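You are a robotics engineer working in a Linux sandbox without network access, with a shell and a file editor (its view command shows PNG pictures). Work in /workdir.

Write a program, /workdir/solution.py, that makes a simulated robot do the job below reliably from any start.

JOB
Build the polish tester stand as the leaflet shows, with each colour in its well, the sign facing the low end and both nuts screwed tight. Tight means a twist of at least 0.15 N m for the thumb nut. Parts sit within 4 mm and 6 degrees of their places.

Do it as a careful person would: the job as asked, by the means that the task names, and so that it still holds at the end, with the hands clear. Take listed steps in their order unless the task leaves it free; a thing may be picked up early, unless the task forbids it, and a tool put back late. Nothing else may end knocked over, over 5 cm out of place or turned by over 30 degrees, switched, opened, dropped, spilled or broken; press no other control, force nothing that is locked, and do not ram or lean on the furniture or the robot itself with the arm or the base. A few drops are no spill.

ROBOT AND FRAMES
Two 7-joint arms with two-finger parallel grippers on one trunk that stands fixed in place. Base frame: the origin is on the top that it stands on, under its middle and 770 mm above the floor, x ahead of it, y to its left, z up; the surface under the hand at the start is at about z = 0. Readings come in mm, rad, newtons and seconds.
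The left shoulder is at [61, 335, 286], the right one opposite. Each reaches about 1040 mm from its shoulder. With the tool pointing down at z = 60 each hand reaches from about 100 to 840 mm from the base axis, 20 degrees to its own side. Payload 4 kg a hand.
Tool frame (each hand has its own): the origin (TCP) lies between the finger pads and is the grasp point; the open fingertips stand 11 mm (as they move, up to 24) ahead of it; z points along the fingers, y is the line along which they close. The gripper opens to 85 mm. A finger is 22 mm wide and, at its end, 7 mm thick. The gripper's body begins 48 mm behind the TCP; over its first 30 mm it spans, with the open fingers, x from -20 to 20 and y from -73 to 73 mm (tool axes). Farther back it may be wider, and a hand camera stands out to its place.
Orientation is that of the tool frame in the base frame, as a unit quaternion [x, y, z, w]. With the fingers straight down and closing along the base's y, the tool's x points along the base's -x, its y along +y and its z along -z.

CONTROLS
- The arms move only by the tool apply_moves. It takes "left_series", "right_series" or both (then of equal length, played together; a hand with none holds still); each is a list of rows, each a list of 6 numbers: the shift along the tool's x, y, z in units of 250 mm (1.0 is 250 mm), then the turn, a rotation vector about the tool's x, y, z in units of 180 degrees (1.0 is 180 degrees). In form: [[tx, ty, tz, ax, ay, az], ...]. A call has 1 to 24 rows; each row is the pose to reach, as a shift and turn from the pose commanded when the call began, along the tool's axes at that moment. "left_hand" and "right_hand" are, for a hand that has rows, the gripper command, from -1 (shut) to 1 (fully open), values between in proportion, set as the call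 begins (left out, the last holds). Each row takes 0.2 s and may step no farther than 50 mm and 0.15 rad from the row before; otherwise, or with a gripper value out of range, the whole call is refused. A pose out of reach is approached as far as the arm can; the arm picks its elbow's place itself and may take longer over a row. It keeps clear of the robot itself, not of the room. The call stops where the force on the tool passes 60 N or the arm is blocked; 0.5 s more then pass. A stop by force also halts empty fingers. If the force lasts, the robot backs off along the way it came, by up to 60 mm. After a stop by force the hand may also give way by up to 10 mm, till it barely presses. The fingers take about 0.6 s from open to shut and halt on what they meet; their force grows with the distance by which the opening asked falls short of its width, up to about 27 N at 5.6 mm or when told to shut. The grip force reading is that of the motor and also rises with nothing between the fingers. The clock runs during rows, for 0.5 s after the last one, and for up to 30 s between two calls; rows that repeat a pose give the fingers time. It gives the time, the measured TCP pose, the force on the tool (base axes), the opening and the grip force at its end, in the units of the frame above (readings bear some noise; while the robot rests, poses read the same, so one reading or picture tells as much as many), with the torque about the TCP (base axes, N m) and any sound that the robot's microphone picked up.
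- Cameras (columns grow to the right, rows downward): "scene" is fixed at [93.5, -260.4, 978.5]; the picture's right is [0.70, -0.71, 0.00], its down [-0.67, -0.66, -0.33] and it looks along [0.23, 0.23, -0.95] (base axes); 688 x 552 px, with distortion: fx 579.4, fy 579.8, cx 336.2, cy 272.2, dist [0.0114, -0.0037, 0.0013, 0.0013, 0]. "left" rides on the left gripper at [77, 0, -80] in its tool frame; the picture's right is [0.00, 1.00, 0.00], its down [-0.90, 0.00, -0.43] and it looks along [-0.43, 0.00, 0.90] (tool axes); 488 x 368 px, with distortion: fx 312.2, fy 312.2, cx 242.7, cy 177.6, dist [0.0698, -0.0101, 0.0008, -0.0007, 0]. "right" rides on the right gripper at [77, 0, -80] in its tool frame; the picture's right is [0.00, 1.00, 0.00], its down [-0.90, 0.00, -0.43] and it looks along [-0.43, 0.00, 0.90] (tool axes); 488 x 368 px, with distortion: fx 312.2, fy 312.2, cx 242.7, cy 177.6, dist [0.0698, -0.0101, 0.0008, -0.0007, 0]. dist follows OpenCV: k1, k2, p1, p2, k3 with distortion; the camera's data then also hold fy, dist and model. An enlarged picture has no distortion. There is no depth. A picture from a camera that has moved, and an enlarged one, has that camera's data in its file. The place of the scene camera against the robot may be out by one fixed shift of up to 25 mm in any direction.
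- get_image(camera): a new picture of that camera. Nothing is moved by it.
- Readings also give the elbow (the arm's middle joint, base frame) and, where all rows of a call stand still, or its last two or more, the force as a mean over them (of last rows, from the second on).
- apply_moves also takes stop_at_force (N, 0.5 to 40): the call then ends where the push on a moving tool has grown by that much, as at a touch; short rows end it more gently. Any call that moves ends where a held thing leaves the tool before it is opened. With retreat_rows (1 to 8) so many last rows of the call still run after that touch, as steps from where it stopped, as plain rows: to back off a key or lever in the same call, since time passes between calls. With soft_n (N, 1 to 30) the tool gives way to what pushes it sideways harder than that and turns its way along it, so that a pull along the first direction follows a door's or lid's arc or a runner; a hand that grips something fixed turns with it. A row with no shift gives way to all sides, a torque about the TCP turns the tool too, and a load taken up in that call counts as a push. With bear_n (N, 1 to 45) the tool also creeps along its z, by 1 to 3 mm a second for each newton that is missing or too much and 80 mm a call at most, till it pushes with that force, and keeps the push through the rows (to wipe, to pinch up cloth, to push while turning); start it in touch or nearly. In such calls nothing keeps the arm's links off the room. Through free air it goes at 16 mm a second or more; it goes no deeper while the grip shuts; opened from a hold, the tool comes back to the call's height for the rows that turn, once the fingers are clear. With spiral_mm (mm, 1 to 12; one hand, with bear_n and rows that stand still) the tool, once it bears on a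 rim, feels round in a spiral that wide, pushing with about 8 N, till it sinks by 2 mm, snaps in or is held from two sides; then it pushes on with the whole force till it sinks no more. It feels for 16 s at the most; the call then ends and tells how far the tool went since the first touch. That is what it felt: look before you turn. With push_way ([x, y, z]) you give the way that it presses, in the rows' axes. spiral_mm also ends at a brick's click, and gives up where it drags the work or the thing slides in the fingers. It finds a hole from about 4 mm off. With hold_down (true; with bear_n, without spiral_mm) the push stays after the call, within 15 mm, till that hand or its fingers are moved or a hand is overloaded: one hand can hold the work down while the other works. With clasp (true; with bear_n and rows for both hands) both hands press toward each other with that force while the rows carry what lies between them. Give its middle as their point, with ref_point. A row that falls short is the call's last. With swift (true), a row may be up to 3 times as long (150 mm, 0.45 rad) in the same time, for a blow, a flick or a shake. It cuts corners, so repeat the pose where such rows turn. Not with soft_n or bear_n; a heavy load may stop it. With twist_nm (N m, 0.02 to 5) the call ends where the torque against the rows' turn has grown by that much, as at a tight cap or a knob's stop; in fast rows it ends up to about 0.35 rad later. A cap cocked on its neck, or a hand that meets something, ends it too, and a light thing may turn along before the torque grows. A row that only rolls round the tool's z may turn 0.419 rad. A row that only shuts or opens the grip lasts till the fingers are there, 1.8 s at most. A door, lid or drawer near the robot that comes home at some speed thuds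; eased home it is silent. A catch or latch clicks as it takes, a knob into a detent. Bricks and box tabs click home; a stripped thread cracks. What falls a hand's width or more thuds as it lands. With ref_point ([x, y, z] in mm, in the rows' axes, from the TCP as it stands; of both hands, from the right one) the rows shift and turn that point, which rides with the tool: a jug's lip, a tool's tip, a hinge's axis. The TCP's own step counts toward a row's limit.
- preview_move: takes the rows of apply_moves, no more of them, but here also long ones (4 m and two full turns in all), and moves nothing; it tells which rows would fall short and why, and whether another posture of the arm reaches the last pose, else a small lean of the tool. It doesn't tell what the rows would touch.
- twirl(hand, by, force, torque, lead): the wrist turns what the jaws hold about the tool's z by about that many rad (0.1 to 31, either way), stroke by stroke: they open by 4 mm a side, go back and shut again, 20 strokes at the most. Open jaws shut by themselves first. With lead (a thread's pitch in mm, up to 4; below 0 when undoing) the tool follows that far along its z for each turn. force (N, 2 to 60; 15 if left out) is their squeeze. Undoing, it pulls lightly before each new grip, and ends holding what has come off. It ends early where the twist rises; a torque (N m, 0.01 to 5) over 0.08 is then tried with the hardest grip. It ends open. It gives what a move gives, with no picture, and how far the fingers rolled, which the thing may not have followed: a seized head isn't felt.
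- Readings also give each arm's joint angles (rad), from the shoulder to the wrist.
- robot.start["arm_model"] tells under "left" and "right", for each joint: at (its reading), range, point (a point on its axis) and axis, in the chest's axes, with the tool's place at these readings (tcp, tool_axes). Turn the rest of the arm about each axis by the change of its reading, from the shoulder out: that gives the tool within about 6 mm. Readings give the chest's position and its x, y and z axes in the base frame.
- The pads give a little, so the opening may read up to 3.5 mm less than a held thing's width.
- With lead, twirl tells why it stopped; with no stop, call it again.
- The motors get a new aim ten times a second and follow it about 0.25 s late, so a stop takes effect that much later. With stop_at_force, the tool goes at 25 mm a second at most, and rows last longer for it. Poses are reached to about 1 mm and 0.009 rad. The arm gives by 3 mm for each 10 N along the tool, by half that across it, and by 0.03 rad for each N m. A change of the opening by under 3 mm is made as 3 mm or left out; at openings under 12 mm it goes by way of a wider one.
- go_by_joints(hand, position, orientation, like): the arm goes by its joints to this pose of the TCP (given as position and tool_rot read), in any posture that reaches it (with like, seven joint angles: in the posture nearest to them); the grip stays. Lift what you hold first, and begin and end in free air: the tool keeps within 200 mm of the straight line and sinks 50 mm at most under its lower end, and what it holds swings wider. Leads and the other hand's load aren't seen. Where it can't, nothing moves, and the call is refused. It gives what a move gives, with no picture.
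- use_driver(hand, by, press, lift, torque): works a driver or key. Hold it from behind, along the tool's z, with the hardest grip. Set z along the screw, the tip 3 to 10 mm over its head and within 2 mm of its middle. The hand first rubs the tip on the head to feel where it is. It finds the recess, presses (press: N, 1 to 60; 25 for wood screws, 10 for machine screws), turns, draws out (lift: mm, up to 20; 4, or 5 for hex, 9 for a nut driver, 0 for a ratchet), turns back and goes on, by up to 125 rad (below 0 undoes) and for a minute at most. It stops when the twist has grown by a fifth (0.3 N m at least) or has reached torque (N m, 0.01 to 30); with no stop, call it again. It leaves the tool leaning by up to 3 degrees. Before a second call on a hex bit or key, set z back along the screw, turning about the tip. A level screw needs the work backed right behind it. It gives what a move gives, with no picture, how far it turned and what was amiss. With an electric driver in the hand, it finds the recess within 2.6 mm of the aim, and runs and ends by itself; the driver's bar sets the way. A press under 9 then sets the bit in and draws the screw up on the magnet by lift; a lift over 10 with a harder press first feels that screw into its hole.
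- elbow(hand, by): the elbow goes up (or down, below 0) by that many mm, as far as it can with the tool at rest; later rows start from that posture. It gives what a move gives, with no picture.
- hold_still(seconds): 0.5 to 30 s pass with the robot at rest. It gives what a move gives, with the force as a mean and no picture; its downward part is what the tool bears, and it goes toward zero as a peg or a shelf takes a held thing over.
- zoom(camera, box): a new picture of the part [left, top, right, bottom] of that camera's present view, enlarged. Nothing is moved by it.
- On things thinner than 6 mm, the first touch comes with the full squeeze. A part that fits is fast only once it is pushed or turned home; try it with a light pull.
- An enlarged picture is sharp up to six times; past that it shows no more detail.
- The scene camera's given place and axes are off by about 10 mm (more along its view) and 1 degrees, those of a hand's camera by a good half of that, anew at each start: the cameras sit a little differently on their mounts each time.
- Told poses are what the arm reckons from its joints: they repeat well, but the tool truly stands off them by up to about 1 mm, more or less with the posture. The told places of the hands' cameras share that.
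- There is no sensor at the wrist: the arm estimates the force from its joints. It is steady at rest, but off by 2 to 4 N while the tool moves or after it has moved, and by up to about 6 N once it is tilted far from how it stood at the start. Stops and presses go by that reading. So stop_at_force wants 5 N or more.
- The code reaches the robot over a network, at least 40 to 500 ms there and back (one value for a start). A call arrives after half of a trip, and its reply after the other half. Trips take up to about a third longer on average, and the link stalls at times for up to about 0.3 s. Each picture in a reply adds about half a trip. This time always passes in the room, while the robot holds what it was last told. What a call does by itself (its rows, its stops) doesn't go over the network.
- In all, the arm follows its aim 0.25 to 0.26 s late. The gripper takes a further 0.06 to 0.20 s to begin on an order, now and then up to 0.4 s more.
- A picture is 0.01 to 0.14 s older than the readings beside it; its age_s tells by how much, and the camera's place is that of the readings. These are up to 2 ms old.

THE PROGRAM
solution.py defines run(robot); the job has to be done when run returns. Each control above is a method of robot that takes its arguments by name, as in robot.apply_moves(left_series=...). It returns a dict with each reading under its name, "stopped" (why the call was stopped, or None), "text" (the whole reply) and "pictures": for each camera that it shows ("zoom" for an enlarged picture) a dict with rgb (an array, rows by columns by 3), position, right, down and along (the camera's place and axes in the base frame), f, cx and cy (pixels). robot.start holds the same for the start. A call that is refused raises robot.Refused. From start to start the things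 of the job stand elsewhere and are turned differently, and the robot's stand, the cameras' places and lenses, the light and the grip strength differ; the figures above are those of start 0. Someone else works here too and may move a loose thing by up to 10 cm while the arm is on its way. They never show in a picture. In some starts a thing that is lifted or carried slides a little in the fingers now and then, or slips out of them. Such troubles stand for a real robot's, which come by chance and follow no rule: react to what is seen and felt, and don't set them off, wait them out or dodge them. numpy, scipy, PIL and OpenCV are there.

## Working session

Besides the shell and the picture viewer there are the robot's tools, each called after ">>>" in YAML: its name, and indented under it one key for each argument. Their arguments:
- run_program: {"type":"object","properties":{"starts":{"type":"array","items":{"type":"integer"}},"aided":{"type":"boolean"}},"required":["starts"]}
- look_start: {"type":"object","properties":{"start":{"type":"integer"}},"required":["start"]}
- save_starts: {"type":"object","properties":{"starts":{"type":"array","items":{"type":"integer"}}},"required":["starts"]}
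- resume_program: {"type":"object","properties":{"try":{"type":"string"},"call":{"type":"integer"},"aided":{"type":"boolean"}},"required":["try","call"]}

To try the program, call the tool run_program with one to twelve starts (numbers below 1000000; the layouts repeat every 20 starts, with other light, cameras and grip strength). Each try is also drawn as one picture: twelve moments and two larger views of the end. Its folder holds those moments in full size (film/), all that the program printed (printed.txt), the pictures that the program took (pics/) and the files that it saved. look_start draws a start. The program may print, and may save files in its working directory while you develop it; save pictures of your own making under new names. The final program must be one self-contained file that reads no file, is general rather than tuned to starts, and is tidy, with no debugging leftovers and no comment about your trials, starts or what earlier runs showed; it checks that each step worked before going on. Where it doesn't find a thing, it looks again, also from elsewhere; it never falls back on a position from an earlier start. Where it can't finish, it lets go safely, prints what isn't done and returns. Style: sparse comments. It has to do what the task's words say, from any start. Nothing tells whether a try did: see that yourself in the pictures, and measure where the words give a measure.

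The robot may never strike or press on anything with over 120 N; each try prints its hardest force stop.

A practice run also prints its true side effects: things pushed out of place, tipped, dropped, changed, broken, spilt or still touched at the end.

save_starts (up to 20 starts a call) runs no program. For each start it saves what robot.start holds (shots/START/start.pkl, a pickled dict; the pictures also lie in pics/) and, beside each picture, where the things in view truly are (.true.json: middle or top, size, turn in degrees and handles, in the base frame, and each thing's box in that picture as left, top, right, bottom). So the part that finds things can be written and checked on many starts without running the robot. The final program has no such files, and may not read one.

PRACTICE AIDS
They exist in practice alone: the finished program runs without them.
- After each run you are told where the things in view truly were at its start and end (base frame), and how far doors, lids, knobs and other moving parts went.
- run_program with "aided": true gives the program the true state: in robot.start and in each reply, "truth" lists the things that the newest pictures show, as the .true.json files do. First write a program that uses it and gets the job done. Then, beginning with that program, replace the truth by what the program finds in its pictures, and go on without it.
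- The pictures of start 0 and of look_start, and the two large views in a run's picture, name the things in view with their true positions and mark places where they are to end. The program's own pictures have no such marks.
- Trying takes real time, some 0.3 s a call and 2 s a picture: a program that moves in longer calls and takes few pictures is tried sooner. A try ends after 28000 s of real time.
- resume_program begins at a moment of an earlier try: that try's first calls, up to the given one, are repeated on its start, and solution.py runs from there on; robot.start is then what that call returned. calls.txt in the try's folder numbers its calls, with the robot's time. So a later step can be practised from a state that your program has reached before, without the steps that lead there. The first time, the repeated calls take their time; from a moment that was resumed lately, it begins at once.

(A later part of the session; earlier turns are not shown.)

```bash
cd /workdir; cat src/e_scene.py src/f_arm.py
```

```text
# ---------------------------------------------------------------- what stands where

COLOURS = (("red", "orange", "yellow"), ("green", "blue", "purple"))     # front and back row, left to right from the gold strip
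TABLE_LO, TABLE_HI = np.array([40.0, -640.0]), np.array([700.0, 620.0])


def sight_base(view, like):
    """The base as one picture alone shows it near a pose, or None."""
    near = like[:2, 3]
    _, T = search([view], [Body(BASE, UPRIGHT, "brown")], heading(like) + rad(np.arange(-12, 13, 2.0)), near - 45, near + 45, count=1)[0]
    base = Body(BASE, T)
    toward = pose(base.middle, turn(swing_to(UP, unit(view.T[:3, 3] - base.middle))))
    snap([view], [base], toward, lattice((14, 1.4), (14, 1.4), (32, 4), yaw=(3, 1.5)))
    snap([view], [base], toward, lattice((3, 0.75), (3, 0.75), (9, 3), yaw=(2, 0.5)))
    fit([view], [base], [Freedom([base], base.T, 10, 2)], reaches=(2, 1))
    snap([view], [base], base.T, lattice((12, 0.6), (12, 0.6)))
    fit([view], [base], [Freedom([base], base.T, 10, 2)], reaches=(2, 1, 0.5))
    share, count = agreement([view], base)
    return base if share > 0.5 and count > 300 else None


class Scene:
    def __init__(self):
        self.base = Body(BASE, None, "brown", "base")
        self.leaflet = Body(LEAFLET, None, "white", "leaflet")
        self.boards = [Body(shape, None, "board", "board") for shape in BOARDS]
        self.parts = [Body(TRAY, None, "pink", "tray") for _ in range(2)] + [Body(SIGN, None, "black", "sign")]
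        self.parts += [Body(BOTTLE, None, c, c + " tester") for row in COLOURS for c in row]
        self.parts += [Body(SIDE, None, "white", "side") for _ in range(2)] + [Body(BRACE, None, "white", "brace")]
        self.parts += [Body(NUT, None, "gold", "nut") for _ in range(2)]
        self.stand, self.racks = [self.base], []

    def of(self, shape):
        return [p for p in self.parts if p.shape is shape]

    def known(self, *but):
        """The things above board height whose places are known."""
        return [b for b in [self.base, self.leaflet, *self.parts] if b.T is not None and b not in but]

    def fixtures(self):
        """What the hands must keep away from at any height: the robot's posts and whatever borders the work place."""
        out = [Body(MAST, UPRIGHT), Body(SHOULDER_POST, at(60, 330)), Body(SHOULDER_POST, at(60, -330))]
        if all(b.T is not None for b in self.boards):
            y = np.concatenate([b.points[:, 1] for b in self.boards])
            out += [Body(FURNITURE, at(y=y.max() + 140)), Body(FURNITURE, at(y=y.min() - 540))]
        if self.leaflet.T is not None:
            top = place(self.leaflet.T, (0, 320, 0))
            out += [self.leaflet, Body(WALL, at(top[0] + 10, top[1]) @ rz(-QUARTER))]
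        return out

    def obstacles(self, *but):
        return self.known(self.leaflet, *but) + self.racks + [b for b in self.boards if b.T is not None] + self.fixtures()

    def ground(self, p):
        """The height of the top under point p."""
        on_board = any(b.T is not None and b.shape.distance(place(inv(b.T), [p[0], p[1], 4])) < 3 for b in self.boards)
        return BOARD_Z if on_board else 0.0

    # ---- loose things

    def settle(self, body, views, others):
        """Fits a body that lies about where it is thought to. Returns how well its edges agree."""
        level, slack = body.T[2, 2] > 0.95, 6 + body.shape.radius / 6
        if body.shape is SIDE and level:
            snap(views, [body], body.T, lattice((7, 1), (7, 1.4), pitch=(10, 1), yaw=(2, 2)), others)
            freedom = body.T, (4, 4, 0.7), (0.5, 3, 3)
        else:
            spin = (0, 1) if abs(body.T[2, 2]) > 0.95 and body.shape in ROUND else (min(12, 450 / body.shape.radius), 70 / body.shape.radius)
            snap(views, [body], body.frame, lattice((slack, 1), (slack, 1), yaw=spin), others)
            freedom = body.frame, (4, 4, 0.7 if level else 2.5), (1.5, 1.5, 4) if level else 5
        fit(views, [body], [Freedom([body], *freedom)], others, (2, 1, 0.5))
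        if body.shape not in ROUND:
            snap(views, [body], body.T, lattice(**{"y" if body.shape is SIDE else "x": (slack, 0.4)}), others)
            fit(views, [body], [Freedom([body], body.frame, 0.5, 0.3)], others, (1, 0.5))
        share, count = agreement(views, body, others)
        return share * count / (count + 10)

    def locate(self, body, views, lo=TABLE_LO, hi=TABLE_HI):
        """Looks for a body between lo and hi and sets its pose if it is there."""
        shape, found, sure = body.shape, [], 0.33
        others = self.known(body, self.leaflet)
        hiding = self.known(body) if body.colour == "white" else [b for b in others if b is not self.base]
        for k, rest in enumerate([UPRIGHT] if shape is NUT else RESTS[shape]):
            T = resting(shape, rest)
            trial = Body(shape, at(z=BOARD_Z / 2) @ T, body.colour)
            found += [(score * (0.85 if k else 1), motion @ T)
                      for score, motion in search(views, [trial], headings_for(shape, T), lo, hi, hiding, count=3)]
        found = sorted((f for f in found if self.is_possible(place(f[1], shape.middle))), key=lambda f: -f[0])
        for score, T in found[:5]:
            if score > max(0.7 * found[0][0], 0.15):
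                trial = Body(shape, at(z=self.ground(place(T, shape.middle))) @ T)
                if shape in (TRAY, SIGN, BRACE):
                    snap(views, [trial], trial.T, lattice((50, 1.5), (5, 1.2), (5, 1.2) if abs(T[2, 2]) < 0.5 else (0, 1)), others)
                merit = np.sqrt(score * self.settle(trial, views, others))
                if merit > sure:
                    body.T, sure = trial.T, merit

    def is_possible(self, p):
        """Whether a loose thing can have its middle at p: not behind the leaflet, nor inside the base or a post."""
        if self.leaflet.T is not None:
            x, _, z = place(inv(self.leaflet.T), p)
            if z < 5 and abs(x) < 260:
                return False
        return all(b.shape.distance(place(inv(b.T), p)) > 0 for b in [self.base, *self.fixtures()[:3]])

    def study(self, part, views):
        """Tries the ways in which a part may rest where it was seen. The last picture is a close one. Returns how well it agrees."""
        shape, others, eye = part.shape, self.known(part, self.leaflet), views[0].T[:3, 3]
        poses = [part.T]
        if shape is NUT:
            poses += [at(*part.middle[:2]) @ rz(a) @ resting(NUT, rest) for rest in RESTS[NUT]
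                      for a in (rad(np.arange(0, 360, 20)) if abs(rest[2, 2]) < 0.5 else [0])]
        trials = []
        for T in poses:
            trial = Body(shape, T)
            for level in (0, BOARD_Z):
                ray = part.middle - eye
                height = trial.middle[2] - trial.heights[0] + level
                shifted = Body(shape, at(*(eye + ray * (height - eye[2]) / ray[2] - trial.middle)) @ T)
                odd = level != self.ground(shifted.middle)
                trials.append((self.settle(shifted, views, others) * (0.85 if odd else 1), shifted))
        best = max(trials, key=lambda t: t[0])[1]
        fit(views[-1:], [best], [Freedom([best], best.frame, (2, 2, 0.7), (1, 1, 2))], others, (1.5, 0.8, 0.5))
        part.T = best.T
        return agreement(views[-1:], best, others)[0]

    def locate_group(self, members, views, headings, lo=TABLE_LO, hi=TABLE_HI):
        """Looks for bodies that stand in a fixed way to each other, given as (body, pose in the group). Tells if they were found."""
        others, sure = self.known(*(b for b, _ in members)), 0.25
        group = [Body(b.shape, T, b.colour) for b, T in members]
        for score, motion in search(views, group, headings, lo, hi, others, 5.0, 3):
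            trial = [Body(b.shape, motion @ b.T) for b in group]
            snap(views, trial, trial[0].frame, lattice((14, 1.4), (14, 1.4), yaw=(3, 0.75)), others)
            fit(views, trial, [Freedom(trial, trial[0].frame, (4, 4, 0.7), (0.2, 0.2, 3))], others, (2, 1))
            merit = np.sqrt(max(score, 0) * np.mean([agreement(views, b, others + trial, 1.0)[0] for b in trial]))
            if merit > sure:
                sure = merit
                for (body, _), found in zip(members, trial):
                    body.T = found.T
        return sure > 0.25

    def find_all(self, views):
        """Finds whatever has no place yet."""
        if self.leaflet.T is None:
            self.locate_group([(self.leaflet, resting(LEAFLET, rx(rad(55))))], views, rad(np.arange(-120, -59, 2.0)), (500, -400), (850, 400))
        for board, shape, places in zip(self.boards, (BRACE, SIDE), ([(0, 34)], [(40, 40), (95, 40)])):
            racked = [(part, at(*xy, BOARD_Z)) for part, xy in zip(self.of(shape), places)]
            if board.T is None and self.locate_group([(board, UPRIGHT), *racked], views, rad(np.arange(0, 360, 4.0))):
                self.racks += [Body(RACKS[shape], board.T @ T) for _, T in racked]
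        for part in self.parts:
            if part.T is None:
                self.locate(part, views)

    def update(self, view, held=None):
        """Looks again for each loose part in view that isn't where it was."""
        for part in self.parts:
            if part.T is not None and part not in (held, *self.stand):
                shown = presence(view, part, self.known(part, self.leaflet))
                if shown is not None and shown < 0.12:
                    part.forget()
        for part in self.parts:
            if part.T is None and part.last is not None:
                self.locate(part, [view], part.last[:2] - 140, part.last[:2] + 140)

    def spots_for(self, part, count=5):
        """Poses in which a part could be left on a free piece of a board."""
        grid = [place(b.T, (x, y, BOARD_Z)) for b in self.boards if b.T is not None
                for x in np.arange(*b.shape.boxes[0, :, 0] + (25, -24), 15) for y in np.arange(*b.shape.boxes[0, :, 1] + (25, -24), 15)]
        P, things = np.array(grid), self.known(part) + self.racks + self.fixtures()
        room = np.min([b.shape.distance(carry(inv(b.T), P + 6 * UP)) for b in things], 0)
        merit = np.minimum(room, 90) - 0.05 * np.linalg.norm(P - self.base.middle, axis=1)
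        spots = []
        for _ in range(count):
            p = P[merit.argmax()]
            merit[np.linalg.norm(P - p, axis=1) < 90] -= 200
            for rest in RESTS[part.shape][:2]:
                for a in [0] if part.shape in ROUND and rest is UPRIGHT else rad(np.arange(0, 360, 30)):
                    T = at(*p) @ rz(a) @ resting(part.shape, rest)
                    if clearance(carry(at(z=30) @ T, part.shape.skin), 25, things) > 0 and clearance(carry(T, part.shape.skin), 0, things) > 8:
                        spots.append(T)
        return spots

    # ---- the stand

    def set_stand(self):
        """Sets the base level on the table and each fitted part in its slot."""
        T = at(*self.base.T[:2, 3]) @ rz(heading(self.base.T))
        for body in self.stand:
            body.T = T @ body.slot

    def fit_stand(self, views, slack):
        """Fits the stand, each part of it with a little play. Returns how well the edges agree, or None if few are in view."""
        others = self.known(self.leaflet, *self.stand)
        self.set_stand()
        snap(views, self.stand, self.base.frame, lattice((slack, slack / 10), (slack, slack / 10), yaw=(slack / 3, slack / 12)), others)
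        play = [Freedom([b], b.T, (0.4, 0.4, 0.15), (0.1, 0.5 if b.shape is SIDE else 0.1, 0.2)) for b in self.stand[1:]]
        fit(views, self.stand, [Freedom(self.stand, self.base.frame, (3, 3, 0.8), (0.15, 0.15, 1.5)), *play], others, (2, 1, 0.6, 0.5))
        shares, counts = np.array([agreement(views, b, others + self.stand) for b in self.stand]).T
        return shares @ counts / counts.sum() if counts.sum() > 80 else None

    def line_up(self, view):
        """Corrects the pose of a far camera by how the stand lies in its picture."""
        others, trial = self.known(self.leaflet, *self.stand), [Body(b.shape, b.T) for b in self.stand]
        toward = pose(self.base.middle + 60 * UP, view.T[:3, :3])
        snap([view], trial, toward, lattice((9, 0.6), (9, 0.6)), others)
        view.T = self.base.T @ inv(trial[0].T) @ view.T
        fit([view], self.stand, [Freedom([view], toward, 2, 0.15)], others, (1.5, 1, 0.7))

    def follow_stand(self, view):
        """Finds the stand again in a wide picture, also if it has been moved. Tells if that worked."""
        before = self.base.T
        for _ in range(2):
            shown = self.fit_stand([view], 9.0)
            colour = presence(view, self.base, self.known(self.leaflet, *self.stand))
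            if shown is not None and shown > 0.42 and (colour is None or colour > 0.2):
                return True
            near, headings = before[:2, 3], heading(before) + rad(np.arange(-60, 61, 3.0))
            self.locate_group([(b, b.slot) for b in self.stand], [view], headings, near - 140, near + 140)
        self.base.T = before
        self.set_stand()
        return False

    def seat(self, part):
        """Where a part belongs, going by the bodies that take it."""
        T = self.base.T @ part.slot
        offsets = [place(inv(T) @ mate.T @ inv(mate.slot) @ part.slot, p) - p for mate, p in part.mates]
        if not offsets:
            return T
        swing = (offsets[-1][1] - offsets[0][1]) / (2 * SPAN)
        return T @ at(*np.mean(offsets, 0)[:2]) @ rz(swing)


# ---------------------------------------------------------------- the arms

class Setback(Exception):
    """A step failed in a way that another attempt may mend."""


@lru_cache
def hand_balls(gap, shut):
    """Balls (x, y, z, radius) that cover the hand: its fingers open to gap, reaching as far as they do at width shut."""
    g, tip, own = gap / 2, fingertip(shut), fingertip(gap)
    joint, knuckle = np.array([g + 25.5, own - 51]), np.array([np.interp(gap, [0, 40, 85], [55, 61, 62]), np.interp(gap, [0, 85], [-63, -87])])
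    finger = [(x, g + 3.5, tip - 3.5 - d, 3.5) for x in (-7.5, 0, 7.5) for d in (0, 7, 15, 24, 33)]
    finger += [(x, g + 10, own - d, 5) for x in (-4, 4) for d in (14, 22, 30, 37)]
    finger += [(x, g + y, own - d, 6.5) for x in (-8, 8) for y, d in ((9, 44), (17, 45))]
    finger += [(x, *p, 8) for x in (-7, 7) for p in np.linspace(joint, knuckle, 4)]
    finger += [(x, *p, 6) for x in (-14, 14) for p in np.linspace((g + 8, own - 46), (13, -72), 3)]
    body = [(0, y, -68, 20) for y in (-16, 0, 16)] + [(0, y, -92, 25) for y in (-22, 22)] + [(-46, y, z, 19) for y in (-6, 6) for z in (-88, -104)]
    body += [(77, 0, -84, 21), (55, 0, -95, 12), (0, 0, -120, 42), (55, -25, -170, 32), (55, 25, -170, 32)]
    body += [(0, 0, z, 48) for z in (-160, -200, -240, -280, -315)]
    return np.array(finger + [(x, -y, z, r) for x, y, z, r in finger] + body, float)


def paced(poses, step, swing):
    """Rows along a path, none longer than step (mm) or swing (rad), easing in and out."""
    u = np.r_[0, np.cumsum([max(d / step, w / swing) for d, w in map(apart, poses, poses[1:])])]
    weights = np.r_[0.5, np.ones(int(np.ceil(u[-1] - 1))), 0.5] if u[-1] > 0.5 else np.ones(1)
    at_rows = np.interp(np.cumsum(weights) / weights.sum() * u[-1], u + 1e-9 * np.arange(len(u)), np.arange(len(u)))
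    return [between(poses[k], poses[k + 1], s - k) for s in at_rows for k in [min(int(s), len(u) - 2)]]


class Arm:
    def __init__(self, robot, hand):
        self.robot, self.hand, self.side = robot, hand, 1 if hand == "left" else -1
        model = robot.start["arm_model"][hand]
        P = np.array(model["point"], float)
        self.shoulder = np.r_[P[0, :2], P[1, 2]] + robot.start["chest position"]
        self.upper, self.fore, self.tool = (np.linalg.norm(b - a) for a, b in ((P[1], P[3]), (P[3], P[5]), (P[5], model["tcp"])))
        self.signs = np.array([-self.side, 1, self.side, 1, self.side, 1, self.side])
        self.held = self.grasp = self.leg = None
        self.working = True
        self.note(robot.start)
        picture = robot.start["pictures"][hand]
        self.camera = inv(self.T) @ camera_pose(picture)
        self.lens = picture["f"], np.array([picture["cx"], picture["cy"]]), np.array(picture["rgb"].shape[1::-1])
        self.mount, self.wood = np.eye(4), None

    def note(self, reply):
        read = lambda name: np.array(reply[self.hand + "_" + name], float)
        self.T = pose(read("position"), Rotation.from_quat(read("tool_rot")).as_matrix())
        self.joints, self.gap = read("joint angles") * self.signs, float(read("finger_gap"))
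        self.force, self.torque, self.elbow = read("ft_force"), read("torque"), read("elbow")
        self.carry_along()
        return reply

    @property
    def fingers(self):
        return Body(finger_shape(round(self.gap)), self.T)

    def carry_along(self):
        if self.held:
            self.held.T = self.T @ self.grasp

    # ---- kinematics, with the elbow up

    def solve(self, T):
        """Joint angles for a pose or a stack of them, and how far (rad) they are from the nearest limit."""
        w = T[..., :3, 3] - self.tool * T[..., :3, 2] - self.shoulder
        a1, r = np.arctan2(w[..., 1], w[..., 0]), np.hypot(w[..., 0], w[..., 1])
        a4 = np.arccos(np.clip((r ** 2 + w[..., 2] ** 2 - self.upper ** 2 - self.fore ** 2) / (2 * self.upper * self.fore), -1, 1))
        a2 = np.arctan2(r, w[..., 2]) - np.arctan2(self.fore * np.sin(a4), self.upper + self.fore * np.cos(a4))
        c, s, C, S = np.cos(a1), np.sin(a1), np.cos(a2 + a4), np.sin(a2 + a4)
        forearm = np.stack([c * C, s * C, -S, -s, c, 0 * c, c * S, s * S, C], -1).reshape(*a1.shape, 3, 3)
        R = forearm @ T[..., :3, :3]
        a5, a6, a7 = np.arctan2(R[..., 1, 2], R[..., 0, 2]), np.arccos(np.clip(R[..., 2, 2], -1, 1)), np.arctan2(-R[..., 2, 1], R[..., 2, 0])
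        slack = np.min([2.1 - abs(a1), 2.1 - abs(a2), 2.49 - a4, a4 - 0.3, 2.4 - abs(a5), 2.0 - a6, a6 - 0.25, 2.92 - abs(a7)], 0)
        return np.stack([a1, a2, 0 * a1, a4, a5, a6, a7], -1), slack

    def forward(self, a):
        return (at(*self.shoulder) @ rz(a[0]) @ ry(a[1]) @ at(z=self.upper) @ ry(a[3]) @ at(z=self.fore)
                @ rz(a[4]) @ ry(a[5]) @ rz(a[6] + np.pi) @ at(z=self.tool))

    def lowest(self, T):
        """The height of the lowest point of the hand and what it holds, at a pose or a stack of them."""
        B = hand_balls(60.0, 0.0)
        if self.held:
            B = np.r_[B, np.pad(carry(self.grasp, self.held.shape.edges[::3, 0]), ((0, 0), (0, 1)))]
        return (T[..., 2, :3] @ B[:, :3].T - B[:, 3]).min(-1) + T[..., 2, 3]

    def sweep(self, A, B):
        """A path between two poses on which every joint turns evenly and the height changes evenly."""
        a, b = self.solve(A)[0], self.solve(B)[0]
        a[6] = self.joints[6] + wrap(a[6] - self.joints[6])
        s = np.linspace(0, 1, 4 + int(4 * np.abs(b - a).max()))
        path = [self.forward(a + (b - a) * t) for t in s]
        for T, t in zip(path, s):
            T[2, 3] = max(T[2, 3] - 40, A[2, 3] * (1 - t) + B[2, 3] * t)
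        return [A, *path[1:-1], B]

    # ---- moving

    def play(self, rows, gap=None, **options):
        """Runs through poses, given as they would be read. Returns why it stopped early, if it did."""
        for k in range(0, len(rows), 24):
            steps = [inv(self.T) @ T for T in rows[k:k + 24]]
            call = {self.hand + "_series": [np.r_[D[:3, 3] / 250, turn_of(D) / np.pi].tolist() for D in steps]}
            if gap is not None and k == 0:
                call[self.hand + "_hand"] = float(np.clip(gap / 42.6 - 1, -1, 1))
            reply = self.note(self.robot.apply_moves(**call, **options))
            if self.held and self.gap < self.leg.width - 5:
                self.held.forget()
                self.held = None
                self.grip(85)
                raise Setback("it slipped out of the fingers")
            distance, angle = apart(self.T, rows[k:k + 24][-1])
            if reply["stopped"] or distance > 6 or angle > 0.05:
                return reply["stopped"] or "out of reach"
        return None

    def go(self, *legs, gap=None, brisk=False):
        """Moves along paths one after another; a path is a pose or a list of poses."""
        pace, rows = (70, 0.25) if brisk and not self.held else (44, 0.135), []
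        for leg in legs:
            path = [rows[-1] if rows else self.T, *(leg if isinstance(leg, list) else [leg])]
            if not rows or np.dot(apart(path[0], path[-1]), (1, 100)) > 0.5:
                rows += paced(path, *pace)
        why = self.play(rows + rows[-1:], gap, **({"swift": True} if pace[0] > 50 else {}))
        if why:
            raise Setback(f"the {self.hand} arm stopped: {why}")

    def feel(self, T, force=7.0, step=5.0):
        """Moves straight to a pose unless something is in the way. Returns whether something was."""
        n = int(np.clip(np.ceil(apart(self.T, T)[0] / step), 1, 24))
        return bool(self.play([between(self.T, T, (k + 1) / n) for k in range(n)], stop_at_force=force))

    def grip(self, gap):
        self.play([self.T], gap)

    def work_in(self, force):
        """Bears down and feels round for the way in."""
        self.play([self.T] * 2, bear_n=force, spiral_mm=3, push_way=(-self.T[2, :3]).tolist())

    @property
    def sag(self):
        """How much lower the elbow is than it could be."""
        return self.shoulder[2] + self.upper * np.cos(self.solve(self.T)[0][1]) - self.elbow[2]

    def lift_elbow(self):
        self.note(self.robot.elbow(hand=self.hand, by=round(self.sag)))

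    # ---- looking

    def look(self, points=None, margin=12.0):
        """A picture of everything in view, or an enlarged one of some points with a margin (mm) round them."""
        f, centre, size = self.lens
        lo, hi = np.zeros(2), size.astype(float)
        if points is not None:
            Q = carry(inv(self.T @ self.camera @ self.mount), points)
            uv, pad = f * Q[:, :2] / np.maximum(Q[:, 2:], 20) + centre, f * margin / np.maximum(Q[:, 2:], 20)
            a, b = np.clip((uv - pad).min(0), 0, size), np.clip((uv + pad).max(0), 0, size)
            half = size / 2 * np.clip(((b - a) / size).max(), 0.2, 1)
            middle = np.clip((a + b) / 2, half, size - half)
            lo, hi = middle - half, middle + half
        picture = self.robot.zoom(camera=self.hand, box=[int(round(v)) for v in (*lo, *hi)])["pictures"]["zoom"]
        self.T = camera_pose(picture) @ inv(self.camera)
        self.carry_along()
        view = View(picture, self.mount, [self.fingers])
        view.arm, view.wood = self, wood_tone(view, tone(WOOD) if self.wood is None else self.wood, self.wood is not None)
        if self.wood is None:
            self.wood = view.wood
        return view
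```

```bash
cd /workdir; cat src/g_plan.py; cat build.py hooks.py; cat tmp/t11.py; cat tmp/fake.py
```

```text
# ---------------------------------------------------------------- choosing grips

BACK = 40.0          # the hand comes and goes along its fingers from this far
PLAY = 14.0          # the fingers open this much wider than what they take

# Where a part may be taken: a point between the pads, the closing axis, the width there,
# how far the fingertips may reach past the point (best first) and a price.
X, Y = np.eye(3)[:2]
HOLDS = {SIDE: [((0, POST_Y, 134), X, 10, [17], 0), ((0, 0, 54), X, 10, [8], 0.8), ((0, POST_Y, 100), Y, 24, [3, -3], 1.5)],
         BRACE: [((x, 0, 22), Y, 8, [13], abs(x) / 80) for x in (0, -16, 16)],
         TRAY: [((x, 0, 7.5), Y, 44, [5, 2], abs(x) / 60) for x in (0, -22, 22)],
         SIGN: [((0, 0, 38), Y, 8, [14], 0), ((0, 0, 28), X, 80.4, [6, 3, -3], 1.5)],
         BOTTLE: [((0, 0, 58), Y, 18, [12, 5], 0), ((0, 0, 19), Y, 31, [10, 4], 0.7)],
         NUT: [((0, 0, 11), Y, 25.5, [4, 1, -2], 0)]}


def opening(width):
    return min(width + PLAY, 85.0)


@lru_cache
def grips_of(shape):
    """Tool poses in the part's frame, their widths and their prices."""
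    grips = []
    for point, axis, width, depths, price in HOLDS[shape]:
        shut, wide = hand_balls(width + 1.6, width), hand_balls(opening(width), width)
        for rank, depth in enumerate(depths):
            for y in (axis, -axis):
                for a in rad(np.arange(-180, 180, 15)):
                    z = turn(y * a) @ -UP
                    G = pose(point + z * (depth - fingertip(width)), np.c_[np.cross(y, z), y, z])
                    if all((shape.distance(carry(G @ at(z=-back), B[:, :3])) - B[:, 3]).min() > 0.3
                           for B, back in ((shut, 0), (wide, 0), (wide, 15))):
                        camera_behind = shape is SIDE and G[1, 0] > 0.5
                        grips.append((G, width, price + 0.25 * rank + 0.3 * abs(a) + 0.6 * camera_behind))
    return tuple(np.array(column) for column in zip(*grips))


def clearance(P, radii, bodies):
    """How far balls at points P (..., 3) keep from the table and from the bodies."""
    radii = np.broadcast_to(radii, P.shape[:-1]).ravel()
    P = P.reshape(-1, 3)
    least = min((P[:, 2] - radii).min(), 60.0)
    for body in bodies:
        near = np.linalg.norm(P - body.middle, axis=1) - radii < body.shape.radius + least
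        if near.any():
            least = min(least, (body.shape.distance(carry(inv(body.T), P[near])) - radii[near]).min())
    return least


def room_for(arm, poses, gap, width, bodies):
    """How far the hand and the forearm keep from everything at these poses. The bulky parts must keep 3 mm more."""
    poses, B = np.array(poses), hand_balls(gap, width)
    a = arm.solve(poses)[0]
    elbow = arm.shoulder + arm.upper * np.c_[np.cos(a[:, 0]) * np.sin(a[:, 1]), np.sin(a[:, 0]) * np.sin(a[:, 1]), np.cos(a[:, 1])]
    wrist = poses[:, :3, 3] - arm.tool * poses[:, :3, 2]
    P = np.concatenate([carry(poses, B[:, :3]), np.linspace(wrist, elbow, 6, axis=1)], 1)
    return clearance(P, np.r_[B[:, 3] + 3 * (B[:, 3] > 10), np.full(6, 55)], bodies)


def stations(T):
    """The poses that a hand passes as it takes a thing or leaves it."""
    return np.array([T, T @ at(z=-BACK), at(z=45) @ T, T @ at(z=-BACK / 2), at(z=20) @ T, at(z=90) @ T, at(z=50) @ T @ at(z=-BACK)])


def twins(shape, T):
    """Poses that look the same as T, as far as they offer other grips."""
    if shape not in ROUND:
        return [T] if shape in (SIDE, SIGN) else [T, T @ rz(np.pi)]
    if abs(T[2, 2]) > 0.95:
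        return [T @ rz(a) for a in rad(np.arange(0, 180, 15))]
    return [T @ rz(np.arctan2(T[2, 1], T[2, 0]))]


class Leg:
    """One pick and place: the part is taken at start and left at end, which is its seat or a spot on the table."""

    def __init__(self, arm, G, width, start, end, final, price):
        self.arm, self.G, self.width, self.start, self.end, self.final, self.price = arm, G, width, start, end, final, price


def plan(arms, shape, source, seat, spots, bodies, allowed=None):
    """The first leg of the cheapest way from source to seat, which may lead over one or two of the spots. None if there is no way."""
    G, widths, prices = grips_of(shape)
    groups = [twins(shape, source), twins(shape, seat) if seat is not None else []] + [twins(shape, T) for T in spots]
    owner = np.concatenate([[k] * len(group) for k, group in enumerate(groups)]).astype(int)
    placings = np.array([T for group in groups for T in group])
    tools = placings[None] @ G[:, None]
    B = hand_balls(40.0, 20.0)
    B = B[B[:, 3] > 10]
    lowest = (tools[..., 2, :3] @ B[:, :3].T - B[:, 3]).min(-1) + tools[..., 2, 3]
    tilt = np.arccos(np.clip(-tools[..., 2, 2], -1, 1))
    cost = []
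    for arm in arms:
        slack = np.min([arm.solve(T)[1] for T in (tools, tools @ at(z=-BACK), at(z=45) @ tools)], 0)
        ease = tilt ** 2 + 0.6 * tilt + 0.06 / (np.abs(slack) + 0.04) + 0.8 * (arm.solve(at(z=170) @ tools)[1] < 0)
        cost.append(np.where((slack > 0) & (lowest > 3) & (tilt < 1.6), ease, np.inf))
    cost = np.array(cost)
    if allowed is not None:
        cost[:, :, owner == 1] += np.where(allowed(G), 0, np.inf)[:, None]
    price = prices + np.array([[0.0 if arm.working else 0.15] for arm in arms])
    checked = np.zeros(cost.shape, bool)
    for _ in range(900):
        total, stops = cheapest(cost, owner, price, len(groups))
        if not np.isfinite(total):
            return None
        fresh = [s for s in stops if not checked[s]]
        if not fresh:
            (h, g, start), (_, _, end) = stops[:2]
            return Leg(arms[h], G[g], widths[g], placings[start], placings[end], owner[end] == 1, total)
        for h, g, k in fresh:
            room = room_for(arms[h], stations(tools[g, k]), opening(widths[g]), widths[g], bodies)
            cost[h, g, k] += 1.2 / room if room > 0.8 else np.inf
            checked[h, g, k] = True
    return None


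def cheapest(cost, owner, price, count):
    """The cheapest chain of grips from group 0 to group 1 of the placings, as (price, [(hand, grip, placing), ...])."""
    flat, price = cost.reshape(-1, cost.shape[2]), price.ravel()
    reach, trail, best = np.r_[0, np.full(count - 1, np.inf)], [[] for _ in range(count)], (np.inf, [])
    for _ in range(3 if count > 2 else 1):
        taking = flat + reach[owner]
        taken = taking.argmin(1)
        leaving = (taking.min(1) + price)[:, None] + flat
        grip, value = leaving.argmin(0), leaving.min(0)
        reach, before, trail = np.full(count, np.inf), trail, [[] for _ in range(count)]
        for k in np.argsort(-value):
            if np.isfinite(value[k]) and owner[k] > 0:
                hand, g = divmod(grip[k], cost.shape[1])
                reach[owner[k]] = value[k]
                trail[owner[k]] = before[owner[taken[grip[k]]]] + [(hand, g, taken[grip[k]]), (hand, g, k)]
        best = min(best, (reach[1], trail[1]), key=lambda way: way[0])
        reach[1] = np.inf
        reach += 2.0
    return best
# build.py final | dev [key=value ...] [resume=runs/DIR:steps_done]
import sys,glob,pickle,base64,zlib,cv2
src=''.join(open(f).read() for f in sorted(glob.glob('/workdir/src/*.py')))
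def items(f):
    f=open(f,'rb')
    while True:
        try:yield pickle.load(f)
        except EOFError:return
if sys.argv[1]=='dev':
    cfg=dict(a.split('=') for a in sys.argv[2:]);res=None
    if 'resume' in cfg:
        d,k=cfg.pop('resume').split(':');start=next(items(d+'/rec.pkl'))[0]
        for p in start['pictures'].values():p['rgb']=cv2.imdecode(p['rgb'],1).shape
        st=[s for s in items(d+'/states.pkl') if len(s['stand'])-1==int(k)][-1];start.pop('truth',0)
        res=base64.b64encode(zlib.compress(pickle.dumps((start,st)))).decode();print('resume at call',st['n'])
    src+='\nCONFIG=%r\nRESUME=%r\n'%({k:float(v) for k,v in cfg.items()},res)+open('/workdir/hooks.py').read()
open('/workdir/solution.py','w').write(src);compile(src,'s','exec')


# ================= dev hooks
import pickle, time, base64, zlib, traceback
np.set_printoptions(precision=1, suppress=True, linewidth=200)
class Stop(BaseException): pass
def pack(r):
    r = dict(r)
    if r.get('pictures'):
        r['pictures'] = {k: dict(p, rgb=cv2.imencode('.png', np.asarray(p['rgb'], np.uint8))[1]) for k, p in r['pictures'].items()}
    return r
def unpack(r):
    r = dict(r)
    if r.get('pictures'):
        r['pictures'] = {k: dict(p, rgb=cv2.imdecode(p['rgb'], 1)) for k, p in r['pictures'].items()}
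    return r
class Dev: n = 0; t = 0; out = None; job = None; setbacks = 0; t0 = time.time(); text = ''
def log(*a):
    if Dev.out: print('[%d %.0fs]' % (Dev.n, Dev.t), *a, file=Dev.out, flush=True)
class Recorder:
    def __init__(s, robot, start): s.robot, s.start, s.Refused, s.f = robot, start, robot.Refused, open('rec.pkl', 'wb')
    def __getattr__(s, name):
        def call(**k):
            if time.time() - Dev.t0 > CONFIG.get('minutes', 70) * 60: raise Stop('time')
            r = getattr(s.robot, name)(**k); Dev.n += 1; Dev.t = r.get('t', Dev.t)
            pickle.dump((Dev.n, name, k, pack(r)), s.f); s.f.flush()
            extra = [l for l in r['text'].split('\n') if l and not l.startswith(('left_', 'right_', 't:', 'chest'))]
            extra = [l for l in extra if 'joints allow' not in l]; Dev.text = ' / '.join(extra)[:300]
            if name not in ('zoom', 'apply_moves') or any('sound' in l or 'heard' in l or 'reach' in l or 'left the' in l for l in extra): log(name, ' / '.join(extra)[:400])
            return r
        return call
def state_of(job):
    sc = job.scene; B = [sc.base, sc.leaflet, *sc.boards, *sc.parts]
    return dict(n=Dev.n, B=[(b.T, b.last, b.slot) for b in B], stand=[B.index(b) for b in sc.stand], racks=[(r.shape is RACKS[SIDE], r.T) for r in sc.racks],
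                arms=[{k: getattr(a, k) for k in ('T', 'elbow', 'joints', 'gap', 'mount', 'wood', 'working', 'camera')} for a in job.arms])
def restore(job, st):
    sc = job.scene; B = [sc.base, sc.leaflet, *sc.boards, *sc.parts]; Dev.n = st['n']
    for b, v in zip(B, st['B']): b.T, b.last, b.slot = v
    sc.stand = [B[k] for k in st['stand']]; sc.racks = [Body(RACKS[SIDE if k else BRACE], T) for k, T in st['racks']]
    for a, v in zip(job.arms, st['arms']): a.__dict__.update(v)
def six(T): return '(%.1f %.1f %.1f | %.1f %.1f %.1f)' % (*T[:3, 3], *np.degrees(turn_of(T)))
def spy(cls, name, before=None, after=None):
    f = getattr(cls, name)
    def g(*a, **k):
        c = before(*a, **k) if before else None
        r = f(*a, **k)
        if after: after(c, r, *a, **k)
        return r
    setattr(cls, name, g)
def r2(v): return v if v is None else '%.2f' % v
spy(Job, 'install', lambda j, p, *a: log('=====', p.name))
def checkpoint(c, r, j, *a):
    if Dev.out:
        with open('states.pkl', 'ab') as f: pickle.dump(state_of(j), f)
    log('checkpoint', len(j.scene.stand) - 1)
    if len(j.scene.stand) - 1 >= CONFIG.get('steps', 99): raise Stop('steps')
spy(Job, 'install', None, checkpoint); spy(Job, 'survey', None, checkpoint)
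spy(Job, 'calibrate', None, lambda c, r, j, w, cl: log('calibrate', r, *[six(a.mount) for a in j.arms], six(j.scene.base.T), r2(agreement(cl, j.scene.base)[0])))
spy(Scene, 'find_all', None, lambda c, r, s, v: log('found', *['%s %s' % (b.name[:4], None if b.T is None else '%s/%.1f' % (b.middle.round().astype(int), b.T[2, 2])) for b in [s.leaflet, *s.boards, *s.parts]]))
spy(Job, 'choose', None, lambda c, l, j, p: log('plan', l.arm.hand, 'w%d' % l.width, six(l.G), 'tilts', np.degrees(np.arccos(np.clip(-np.array([(l.start @ l.G)[2, 2], (l.end @ l.G)[2, 2]]), -1, 1))).round(), l.final, r2(l.price)))
spy(Scene, 'study', lambda s, p, v: p.T, lambda c, r, s, p, v: log('study', r2(r), six(inv(c) @ p.T), p.middle, r2(p.T[2, 2])))
spy(Job, 'fit_load', lambda j, a, v: a.grasp, lambda c, r, j, a, v: log('load', r2(r), six(a.leg.G @ a.grasp)))
spy(Scene, 'fit_stand', lambda s, *a: s.base.T, lambda c, r, s, *a: log('stand', r2(r), six(inv(c) @ s.base.T), *['%s%s' % (b.name[0], (inv(s.base.T @ b.slot) @ b.T)[:2, 3]) for b in s.stand[1:] if b.shape in (SIDE, TRAY)]))
def felt(c, r, a, T, *k):
    j = Dev.job; p = a.held
    log('feel', r, 'to go %.1f' % apart(a.T, T)[0], 'F', a.force - c, six(inv(nearest_twin(p.shape, j.scene.seat(p), p.T)) @ p.T) if p and a.leg.final else '', 'q3 %.2f' % a.joints[2])
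spy(Arm, 'feel', lambda a, *k: a.force, felt)
spy(Arm, 'work_in', lambda a, f: a.T, lambda c, r, a, f: log('work_in', (a.T[:3, 3] - c[:3, 3]) @ Dev.job.scene.base.T[:3, :3], a.force, Dev.text))
spy(Scene, 'line_up', lambda s, v: v.T, lambda c, r, s, v: log('line_up', (place(v.T @ inv(c), s.base.middle) - s.base.middle) @ v.T[:3, :3], [r2(agreement([v], b, s.known())[0]) for b in s.stand[:4]]))
def aimed(c, r, j, a): p = a.held; log('   part vs seat', six(inv(nearest_twin(p.shape, j.scene.seat(p), p.T)) @ p.T))
spy(Job, 'aim', None, aimed)
spy(Arm, 'grip', None, lambda c, r, a, g: log('grip %.0f -> %.1f' % (g, a.gap)))
spy(Body, 'forget', lambda b: log('forget', b.name))
spy(Scene, 'locate', None, lambda c, r, s, b, *a: b.last is not None and log('locate', b.name, None if b.T is None else (b.middle, r2(b.T[2, 2]))))
def confirmed(j, a, p):
    pass
def setback(j):
    Dev.setbacks += 1; log('SETBACK', traceback.format_exc().strip().split('\n')[-1])
    if Dev.setbacks >= CONFIG.get('setbacks', 99): raise Stop('setbacks')
spy(Job, 'withdraw', setback)
def made(c, r, j, robot):
    Dev.job = j
    if Dev.state: restore(j, Dev.state)
spy(Job, '__init__', None, made)
plain_run = run
def run(robot):
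    start, Dev.state = robot.start, None
    if RESUME:
        start, Dev.state = pickle.loads(zlib.decompress(base64.b64decode(RESUME)))
        for p in start['pictures'].values(): p['rgb'] = np.zeros(p['rgb'], np.uint8)
    Dev.out = open('log.txt', 'w'); Dev.t0 = time.time(); rec = Recorder(robot, start)
    pickle.dump((pack(start), Dev.state), rec.f)
    try: plain_run(rec)
    except Stop as e: print('dev stop', e)
    except Exception: log(traceback.format_exc()); raise
    finally: log('END real %.0f s' % (time.time() - Dev.t0))
exec(open('tmp/fake.py').read().split("if __name__")[0])
for s in (0,3,7,11):
    st,TB,L=layout(s);job=Job(Fake(st));job.scene.base.T=[b for b in TB if b.shape is BASE][0].T
    job.cross=lambda a,T,g:print(s,a.hand,T[:3,3].round(),T[:3,2].round(2),T[:3,0].round(2),a.solve(T)[0].round(1),a.lowest(T).round())
    for a in job.arms:job.park(a)
# kinematic stand-in: no pictures, truth poses; checks planning, reach and clearances
exec(open('dev.py').read())
import json
def layout(s):
    st=pickle.load(open('shots/%d/start.pkl'%s,'rb'))
    tr=[json.load(open(f)) for f in glob.glob('shots/%d/pics/*.true.json'%s)];tr=[t if isinstance(t,list) else t['things'] for t in tr]
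    return st,truth_bodies(tr),([t for l in tr for t in l if t['name']=='leaflet']+[dict(centre=[690,0],yaw=-90)])[0]
class Fake:
    class Refused(Exception):pass
    def __init__(s,st):s.start=st;s.t=0
def sim(s,verbose=False):
    st,TB,L=layout(s);R=Fake(st);job=Job(R);sc=job.scene;log=[];worst={}
    sc.base.T=[b for b in TB if b.shape is BASE][0].T
    sc.leaflet.T=at(*L['centre'][:2])@rz(rad(L['yaw']))@resting(LEAFLET,rx(rad(55)))
    used=[]
    for p in sc.parts:
        c=[x for x in TB if x.shape is p.shape and x not in used and (p.shape is not BOTTLE or p.colour in x.name)]
        if c:p.T=c[0].T;used.append(c[0]);lo=p.heights[0];p.T=at(z=(8 if lo>4 else 0)-lo)@p.T
        else:log.append('no '+p.name)
    br=sc.of(BRACE)[0];T=br.T if br.T[1,0]<0 else br.T@rz(np.pi);sc.boards[0].T=T@at(0,-34,-8);sc.racks=[Body(RACKS[BRACE],T)]
    S=sorted([p for p in sc.of(SIDE) if p.T is not None],key=lambda p:-p.T[1,3]);sc.boards[1].T=S[0].T@at(-40,-40,-8);sc.racks+=[Body(RACKS[SIDE],p.T) for p in S]
    def play(a,rows,gap=None,**o):
        if 'bear_n' in o:return
        if gap is not None:a.gap=gap if gap>0 else job.w
        R.t+=.7+.2*len(rows)*(1.0 if 'stop_at_force' not in o else 1)
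        for T in rows:
            d,w=apart(a.T,T);k=3 if o.get('swift') else 1
            if d>50*k or w>.15*k:log.append('step %d %.2f'%(d,w))
            a.T=T;j,sl=a.solve(T)
            if abs(j[6]-a.joints[6])>1 and R.t>9:log.append('jump %s %s'%(job.cur,a.hand))
            a.joints=j;a.carry_along()
            if sl<-.03 and R.t>9:worst[job.cur+' reach']=min(worst.get(job.cur+' reach',0),round(sl,2))
            r=room_for(a,[T],a.gap,a.gap,sc.obstacles(a.held,job.part))
            if a.held:r=min(r,clearance(carry(a.held.T,a.held.shape.skin),0,sc.known(a.held))-(0 if 'stop_at_force' not in o else -5))
            if verbose and (r<-2.5 or sl<-.03):
                who=[b.name or [k for k,v in globals().items() if v is b.shape][:1] for b in sc.obstacles(a.held,job.part) if room_for(a,[T],a.gap,a.gap,[b])<0 or (a.held and clearance(carry(a.held.T,a.held.shape.skin),0,[b])<0)]
                print(job.cur,a.hand,bool(a.held),[f.name for f in __import__('traceback').extract_stack()][-5:-2],T[:3,3].round(),T[:3,2].round(1),'r%.0f s%.2f'%(r,sl),j.round(1),who)
            if r<0:worst[job.cur+' hit']=min(worst.get(job.cur+' hit',0),round(r))
    Arm.play=play;Arm.look=lambda *a,**k:None;Arm.lift_elbow=lambda a:None
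    for n,v in dict(update=None,settle=1,study=1,follow_stand=True,fit_stand=1).items():setattr(Scene,n,lambda *a,v=v,**k:v)
    Job.seek=lambda *a:1/0;Arm.sag=0;Job.watch=Job.aim=lambda *a:None;Job.fit_load=lambda *a:1;Job.read_sign=lambda *a:None
    def confirm(j,a,p):p.T=sc.seat(p);sc.stand.append(p)
    Job.confirm=confirm;Job.screw=lambda j,a:j.release(a)
    def choose(p,o=job.choose):
        t=time.time();l=o(p);job.w=l.width;job.n+=1
        if job.n%2==0:
            a=np.degrees(np.arccos(np.clip(-np.array([(l.start@l.G)[2,2],(l.end@l.G)[2,2]]),-1,1))).round()
            if a.max()>16 or not l.final or time.time()-t>1:log.append('%s:%s w%d %d/%d%s %.1fs'%(p.name[:4],l.arm.hand[0],l.width,*a,'' if l.final else '*',time.time()-t))
        return l
    job.choose=choose;job.n=0
    for p,slot,m in job.steps():
        job.cur=p.name[:4];job.part=p
        if p.T is None:p.T=sc.base.T@slot;p.slot=slot;sc.stand.append(p);continue
        try:job.install(p,slot,m)
        except Exception as e:
            log.append('FAIL %s %r'%(p.name,e));p.T=sc.base.T@slot;sc.stand.append(p)
            for a in job.arms:a.held=None
            if verbose:import traceback;traceback.print_exc()
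    print(s,'t=%d'%R.t,' | '.join(log),worst)
if __name__=='__main__':
    for s in map(int,sys.argv[1:]) if sys.argv[1:] else range(20):sim(s,len(sys.argv)>1)
```

View /workdir/start0/pics/000_scene.png

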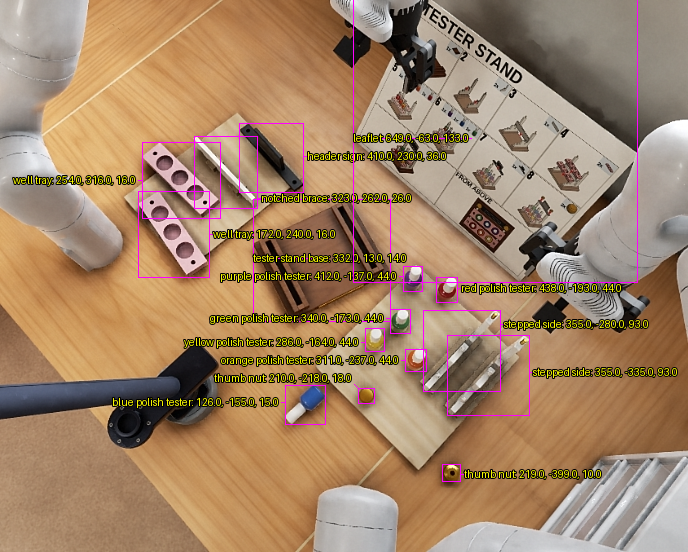

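```bash
cd /workdir; cat replay.py; cat tmp/tr.py; cat dev.py | head -80; ls runs
```

```text
# replay.py runs/DIR [calls whose pictures to draw ...]; old=1 env uses the run's own code
import sys,os,glob,pickle
d=sys.argv[1].rstrip('/');d=d if os.path.exists(d) else sorted(glob.glob('/workdir/runs/'+d+'*'))[0];WANT=[int(a) for a in sys.argv[2:] if a.isdigit()]
exec(open('/workdir/dev.py').read())
if os.environ.get('old'):exec(open(d+'/solution.py').read().split('\nCONFIG=')[0])
CONFIG={};RESUME=None;exec(open('/workdir/hooks.py').read())
def items(f):
    f=open(f,'rb')
    while True:
        try:yield pickle.load(f)
        except EOFError:return
VIEWS={};IMS=[];SNAP={}
class Tape:
    class Refused(Exception):pass
    def __init__(s):s.it=items(d+'/rec.pkl');st,Dev.state=next(s.it);s.start=unpack(st)
    def __getattr__(s,name):
        def call(**k):
            if Dev.n in VIEWS:
                sc=Dev.job.scene;SNAP[Dev.n]=[Body(b.shape,b.T,b.colour,b.name) for b in sc.known()]
                if Dev.n in WANT:
                    im=draw(VIEWS[Dev.n],sc.known(),float(os.environ.get('k',1.3)));cv2.putText(im,str(Dev.n),(5,18),0,.6,(0,0,255),2);IMS.append(im)
            if WANT and Dev.n>=max(WANT):raise Stop()
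            try:n,nm,kk,r=next(s.it)
            except StopIteration:raise Stop()
            if nm!=name:print('diverged at',n,name,nm);raise Stop()
            Dev.n=n;Dev.t=r.get('t',Dev.t);Dev.reply=r;return unpack(r)
        return call
def looked(c,v,a,*k):VIEWS[Dev.n]=v;v.truth=Dev.reply.get('truth');v.held=a.held and a.held.name
spy(Arm,'look',None,looked)
def play(verbose=False):
    global open
    Dev.out=sys.stdout if verbose else None;os.chdir('/workdir/tmp')
    try:plain_run(Tape())
    except Stop:pass
    os.chdir('/workdir')
    if IMS:grid(IMS,min(len(IMS),int(os.environ.get('nc',2))))
d=os.path.abspath(d)
if __name__=='__main__':play(bool(os.environ.get('v')))
import sys,pickle
f=open(sys.argv[1]+'/rec.pkl','rb');pickle.load(f);a,b=int(sys.argv[2]),int(sys.argv[3]);name=sys.argv[4]
while True:
    try:n,nm,k,r=pickle.load(f)
    except EOFError:break
    if a<=n<=b:
        if name=='q':
            for h in('left','right'):
                if h+'_series' in k or k.get('hand')==h:print(n,nm,h,r['t'],r[h+'_position'],r[h+'_joint angles'],r[h+'_elbow'])
        elif name=='text':print(n,nm,r['text'][-600:].replace('\n',' / '))
        elif r.get('truth') and nm=='zoom':print(n,[(t['centre'],t['yaw'],t['tilt']) for t in r['truth'] if name in t['name']])
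import glob,pickle,sys,time,json,os
for _f in sorted(glob.glob('/workdir/src/*.py')):exec(compile(open(_f).read(),_f,'exec'))
np.set_printoptions(precision=2,suppress=True,linewidth=170)
NOM=pose([77,0,-80],Rotation.from_matrix(np.array([[0,1,0],[-.9028,0,-.43],[-.43,0,.9028]]).T).as_matrix())
SHAPES={'base':BASE,'side':SIDE,'brace':BRACE,'tray':TRAY,'sign':SIGN,'polish tester':BOTTLE,'nut':NUT}
def truth_bodies(truth):
    L={(t['name'],tuple(t['centre'])):t for l in truth if l for t in l};out=[]
    for t in L.values():
        for k,S in SHAPES.items():
            if k in t['name'] and 'board' not in t['name']:
                if any(b.name==t['name'] and np.linalg.norm(b.middle-t['centre'])<20 for b in out):continue
                tilt=t['tilt'];T=at(*t['centre'])@rz(rad(t['yaw']))
                if tilt:
                    T=T@rx(rad(-tilt if S is SIGN or (S is BOTTLE and t['yaw']<0 and t['centre'][0]>400) or (S is BOTTLE and t['yaw']>0 and t['centre'][0]<400) else tilt))
                b=Body(S,T@at(*-S.middle));b.name=t['name'];b.tilt=tilt;out.append(b)
    return out
def survey_data():
    D={}
    for f in sorted(glob.glob('/workdir/runs/00[67]_start*/data.pkl')):
        s=int(f.split('start')[1].split('/')[0])
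        if s not in(21,33):D[s]=pickle.load(open(f,'rb'))
    return D
def mkview(p,mount=np.eye(4)):
    p=dict(p)
    if p.get('dist') is not None:
        K=np.array([[p['f'],0,p['cx']],[0,p.get('fy',p['f']),p['cy']],[0,0,1]]);p['rgb']=cv2.undistort(p['rgb'],K,np.array(p['dist'],float))
    v=View(p,mount,[Body(finger_shape(85),camera_pose(p)@inv(NOM))]);v.hand=p['hand'];return v
def draw(view,bodies,k=2,col=(0,255,255)):
    im=cv2.resize(view.rgb,None,fx=k,fy=k,interpolation=cv2.INTER_CUBIC)[...,::-1].copy()
    for b in bodies:
        X,n=view.edges_of(b,bodies)
        for u in view.project(carry(b.T,X)):cv2.circle(im,tuple(((u+.5)*k*16-8).astype(int)),12,col,-1,cv2.LINE_AA,4)
    return im
def grid(ims,nc,f='/workdir/tmp/a.png'):
    h=max(i.shape[0] for i in ims);w=max(i.shape[1] for i in ims);M=np.zeros((h*-(-len(ims)//nc),w*nc,3),np.uint8)
    for k,i in enumerate(ims):M[k//nc*h:k//nc*h+i.shape[0],k%nc*w:k%nc*w+i.shape[1]]=i
    cv2.imwrite(f,M)
def face_residuals(items,sym=(0,),reach=1.2,free=(10,2)):
    """items: (views, body). joint LS for face offsets with each body's pose free."""
    keys={};rows=[]
    for n,(views,body) in enumerate(items):
        for view in views:
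            E=body.shape.outline(place(inv(body.T),view.T[:3,3]))
            for _,_,X,normal,target,weight,scale in pair_edges([view],[body],getattr(body,'others',[]),reach):
                idx=np.abs(X[:,None]-E[None,:,0]).sum(-1).argmin(1);P=carry(body.T,X);Q=(P-view.T[:3,3])@view.T[:3,:3]
                miss=np.sum((target-view.project(P))*normal,1)
                pull=(view.f/Q[:,2:]*np.c_[normal,-np.sum(normal*Q[:,:2],1)/Q[:,2]])@view.T[:3,:3].T@body.T[:3,:3]
                for i,e in enumerate(E[idx]):
                    ks=[]
                    if np.abs(e[1]).max()>.9999 and np.abs(e[2]).max()>.9999 and np.abs(e[3]).max()>.9999 and (e[2]!=e[3]).any():
                        for u in e[2:]:
                            a=np.abs(u).argmax();sg=np.sign(X[i,a]) if a in sym else 1
                            ks.append((('xyz'[a],round(X[i,a]*sg,2)),pull[i,a]*sg))
                    else:
                        cs=[c[:2] for c,_ in body.shape.turned]+[h[:2] for h in body.shape.holes]
                        if not cs:continue
                        c=min(cs,key=lambda c:np.hypot(*(X[i,:2]-c)));d=np.r_[X[i,:2]-c,0];r=np.linalg.norm(d);flank=(e[2]==e[3]).all()
                        tag=(round(r,1),round(X[i,2],1)) if not flank else ('flank',round(r))
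                        ks.append((('r',)+tag,pull[i]@d/r))
                        if not flank:ks.append((('h',)+tag,pull[i,2]))
                        if abs(c[0])>1:ks.append((('cx',abs(c[0])),pull[i,0]*np.sign(c[0])))
                        if abs(c[1])>1:ks.append((('cy',c[1]),pull[i,1]))
                    rows.append((n,np.r_[pull[i],np.cross(X[i],pull[i])],[(keys.setdefault(k,len(keys)),v) for k,v in ks],miss[i],weight[i]))
    N=len(items);J=np.zeros((len(rows),6*N+len(keys)))
    for i,(n,j,ks,m,w) in enumerate(rows):
        J[i,6*n:6*n+6]=j
        for k,v in ks:J[i,6*N+k]+=v
    m=np.array([r[3] for r in rows]);w0=np.array([r[4] for r in rows])
    pr=np.r_[np.tile(np.r_[np.broadcast_to(free[0],3),rad(np.broadcast_to(free[1],3))],N),[1.]*len(keys)]**-2.
    return keys,J,m,w0,pr,N
def solve_faces(items,fixed=(),**k):
    keys,J,m,w0,pr,N=face_residuals(items,**k)
    for f in fixed:
        if f in keys:pr[6*N+keys[f]]=1e6
    x=np.zeros(J.shape[1])
    for it in range(8):
        w=w0/(1+((m-J@x)/(2 if it<2 else .6))**2);H=J.T*w@J+np.diag(pr);x=np.linalg.solve(H,J.T@(w*m))
    s=np.sqrt(np.diag(np.linalg.inv(H)))
    print(' | '.join('%s %+.2f(%.2f) w%.2f'%(','.join(map(str,k)),x[6*N+i],s[6*N+i],w[J[:,6*N+i]!=0].mean()) for k,i in sorted(keys.items(),key=str)))
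def rect(v,T,z,xr,yr,s=4,gain=1.):
002_start1
003_start6
004_start1
005_start7
006_start0
006_start16
006_start5
006_start6
007_start21
007_start23
007_start24
007_start28
007_start29
007_start30
007_start32
007_start33
007_start35
007_start37
007_start38
007_start39
008_start0
008_start10
008_start7
008_start8
```

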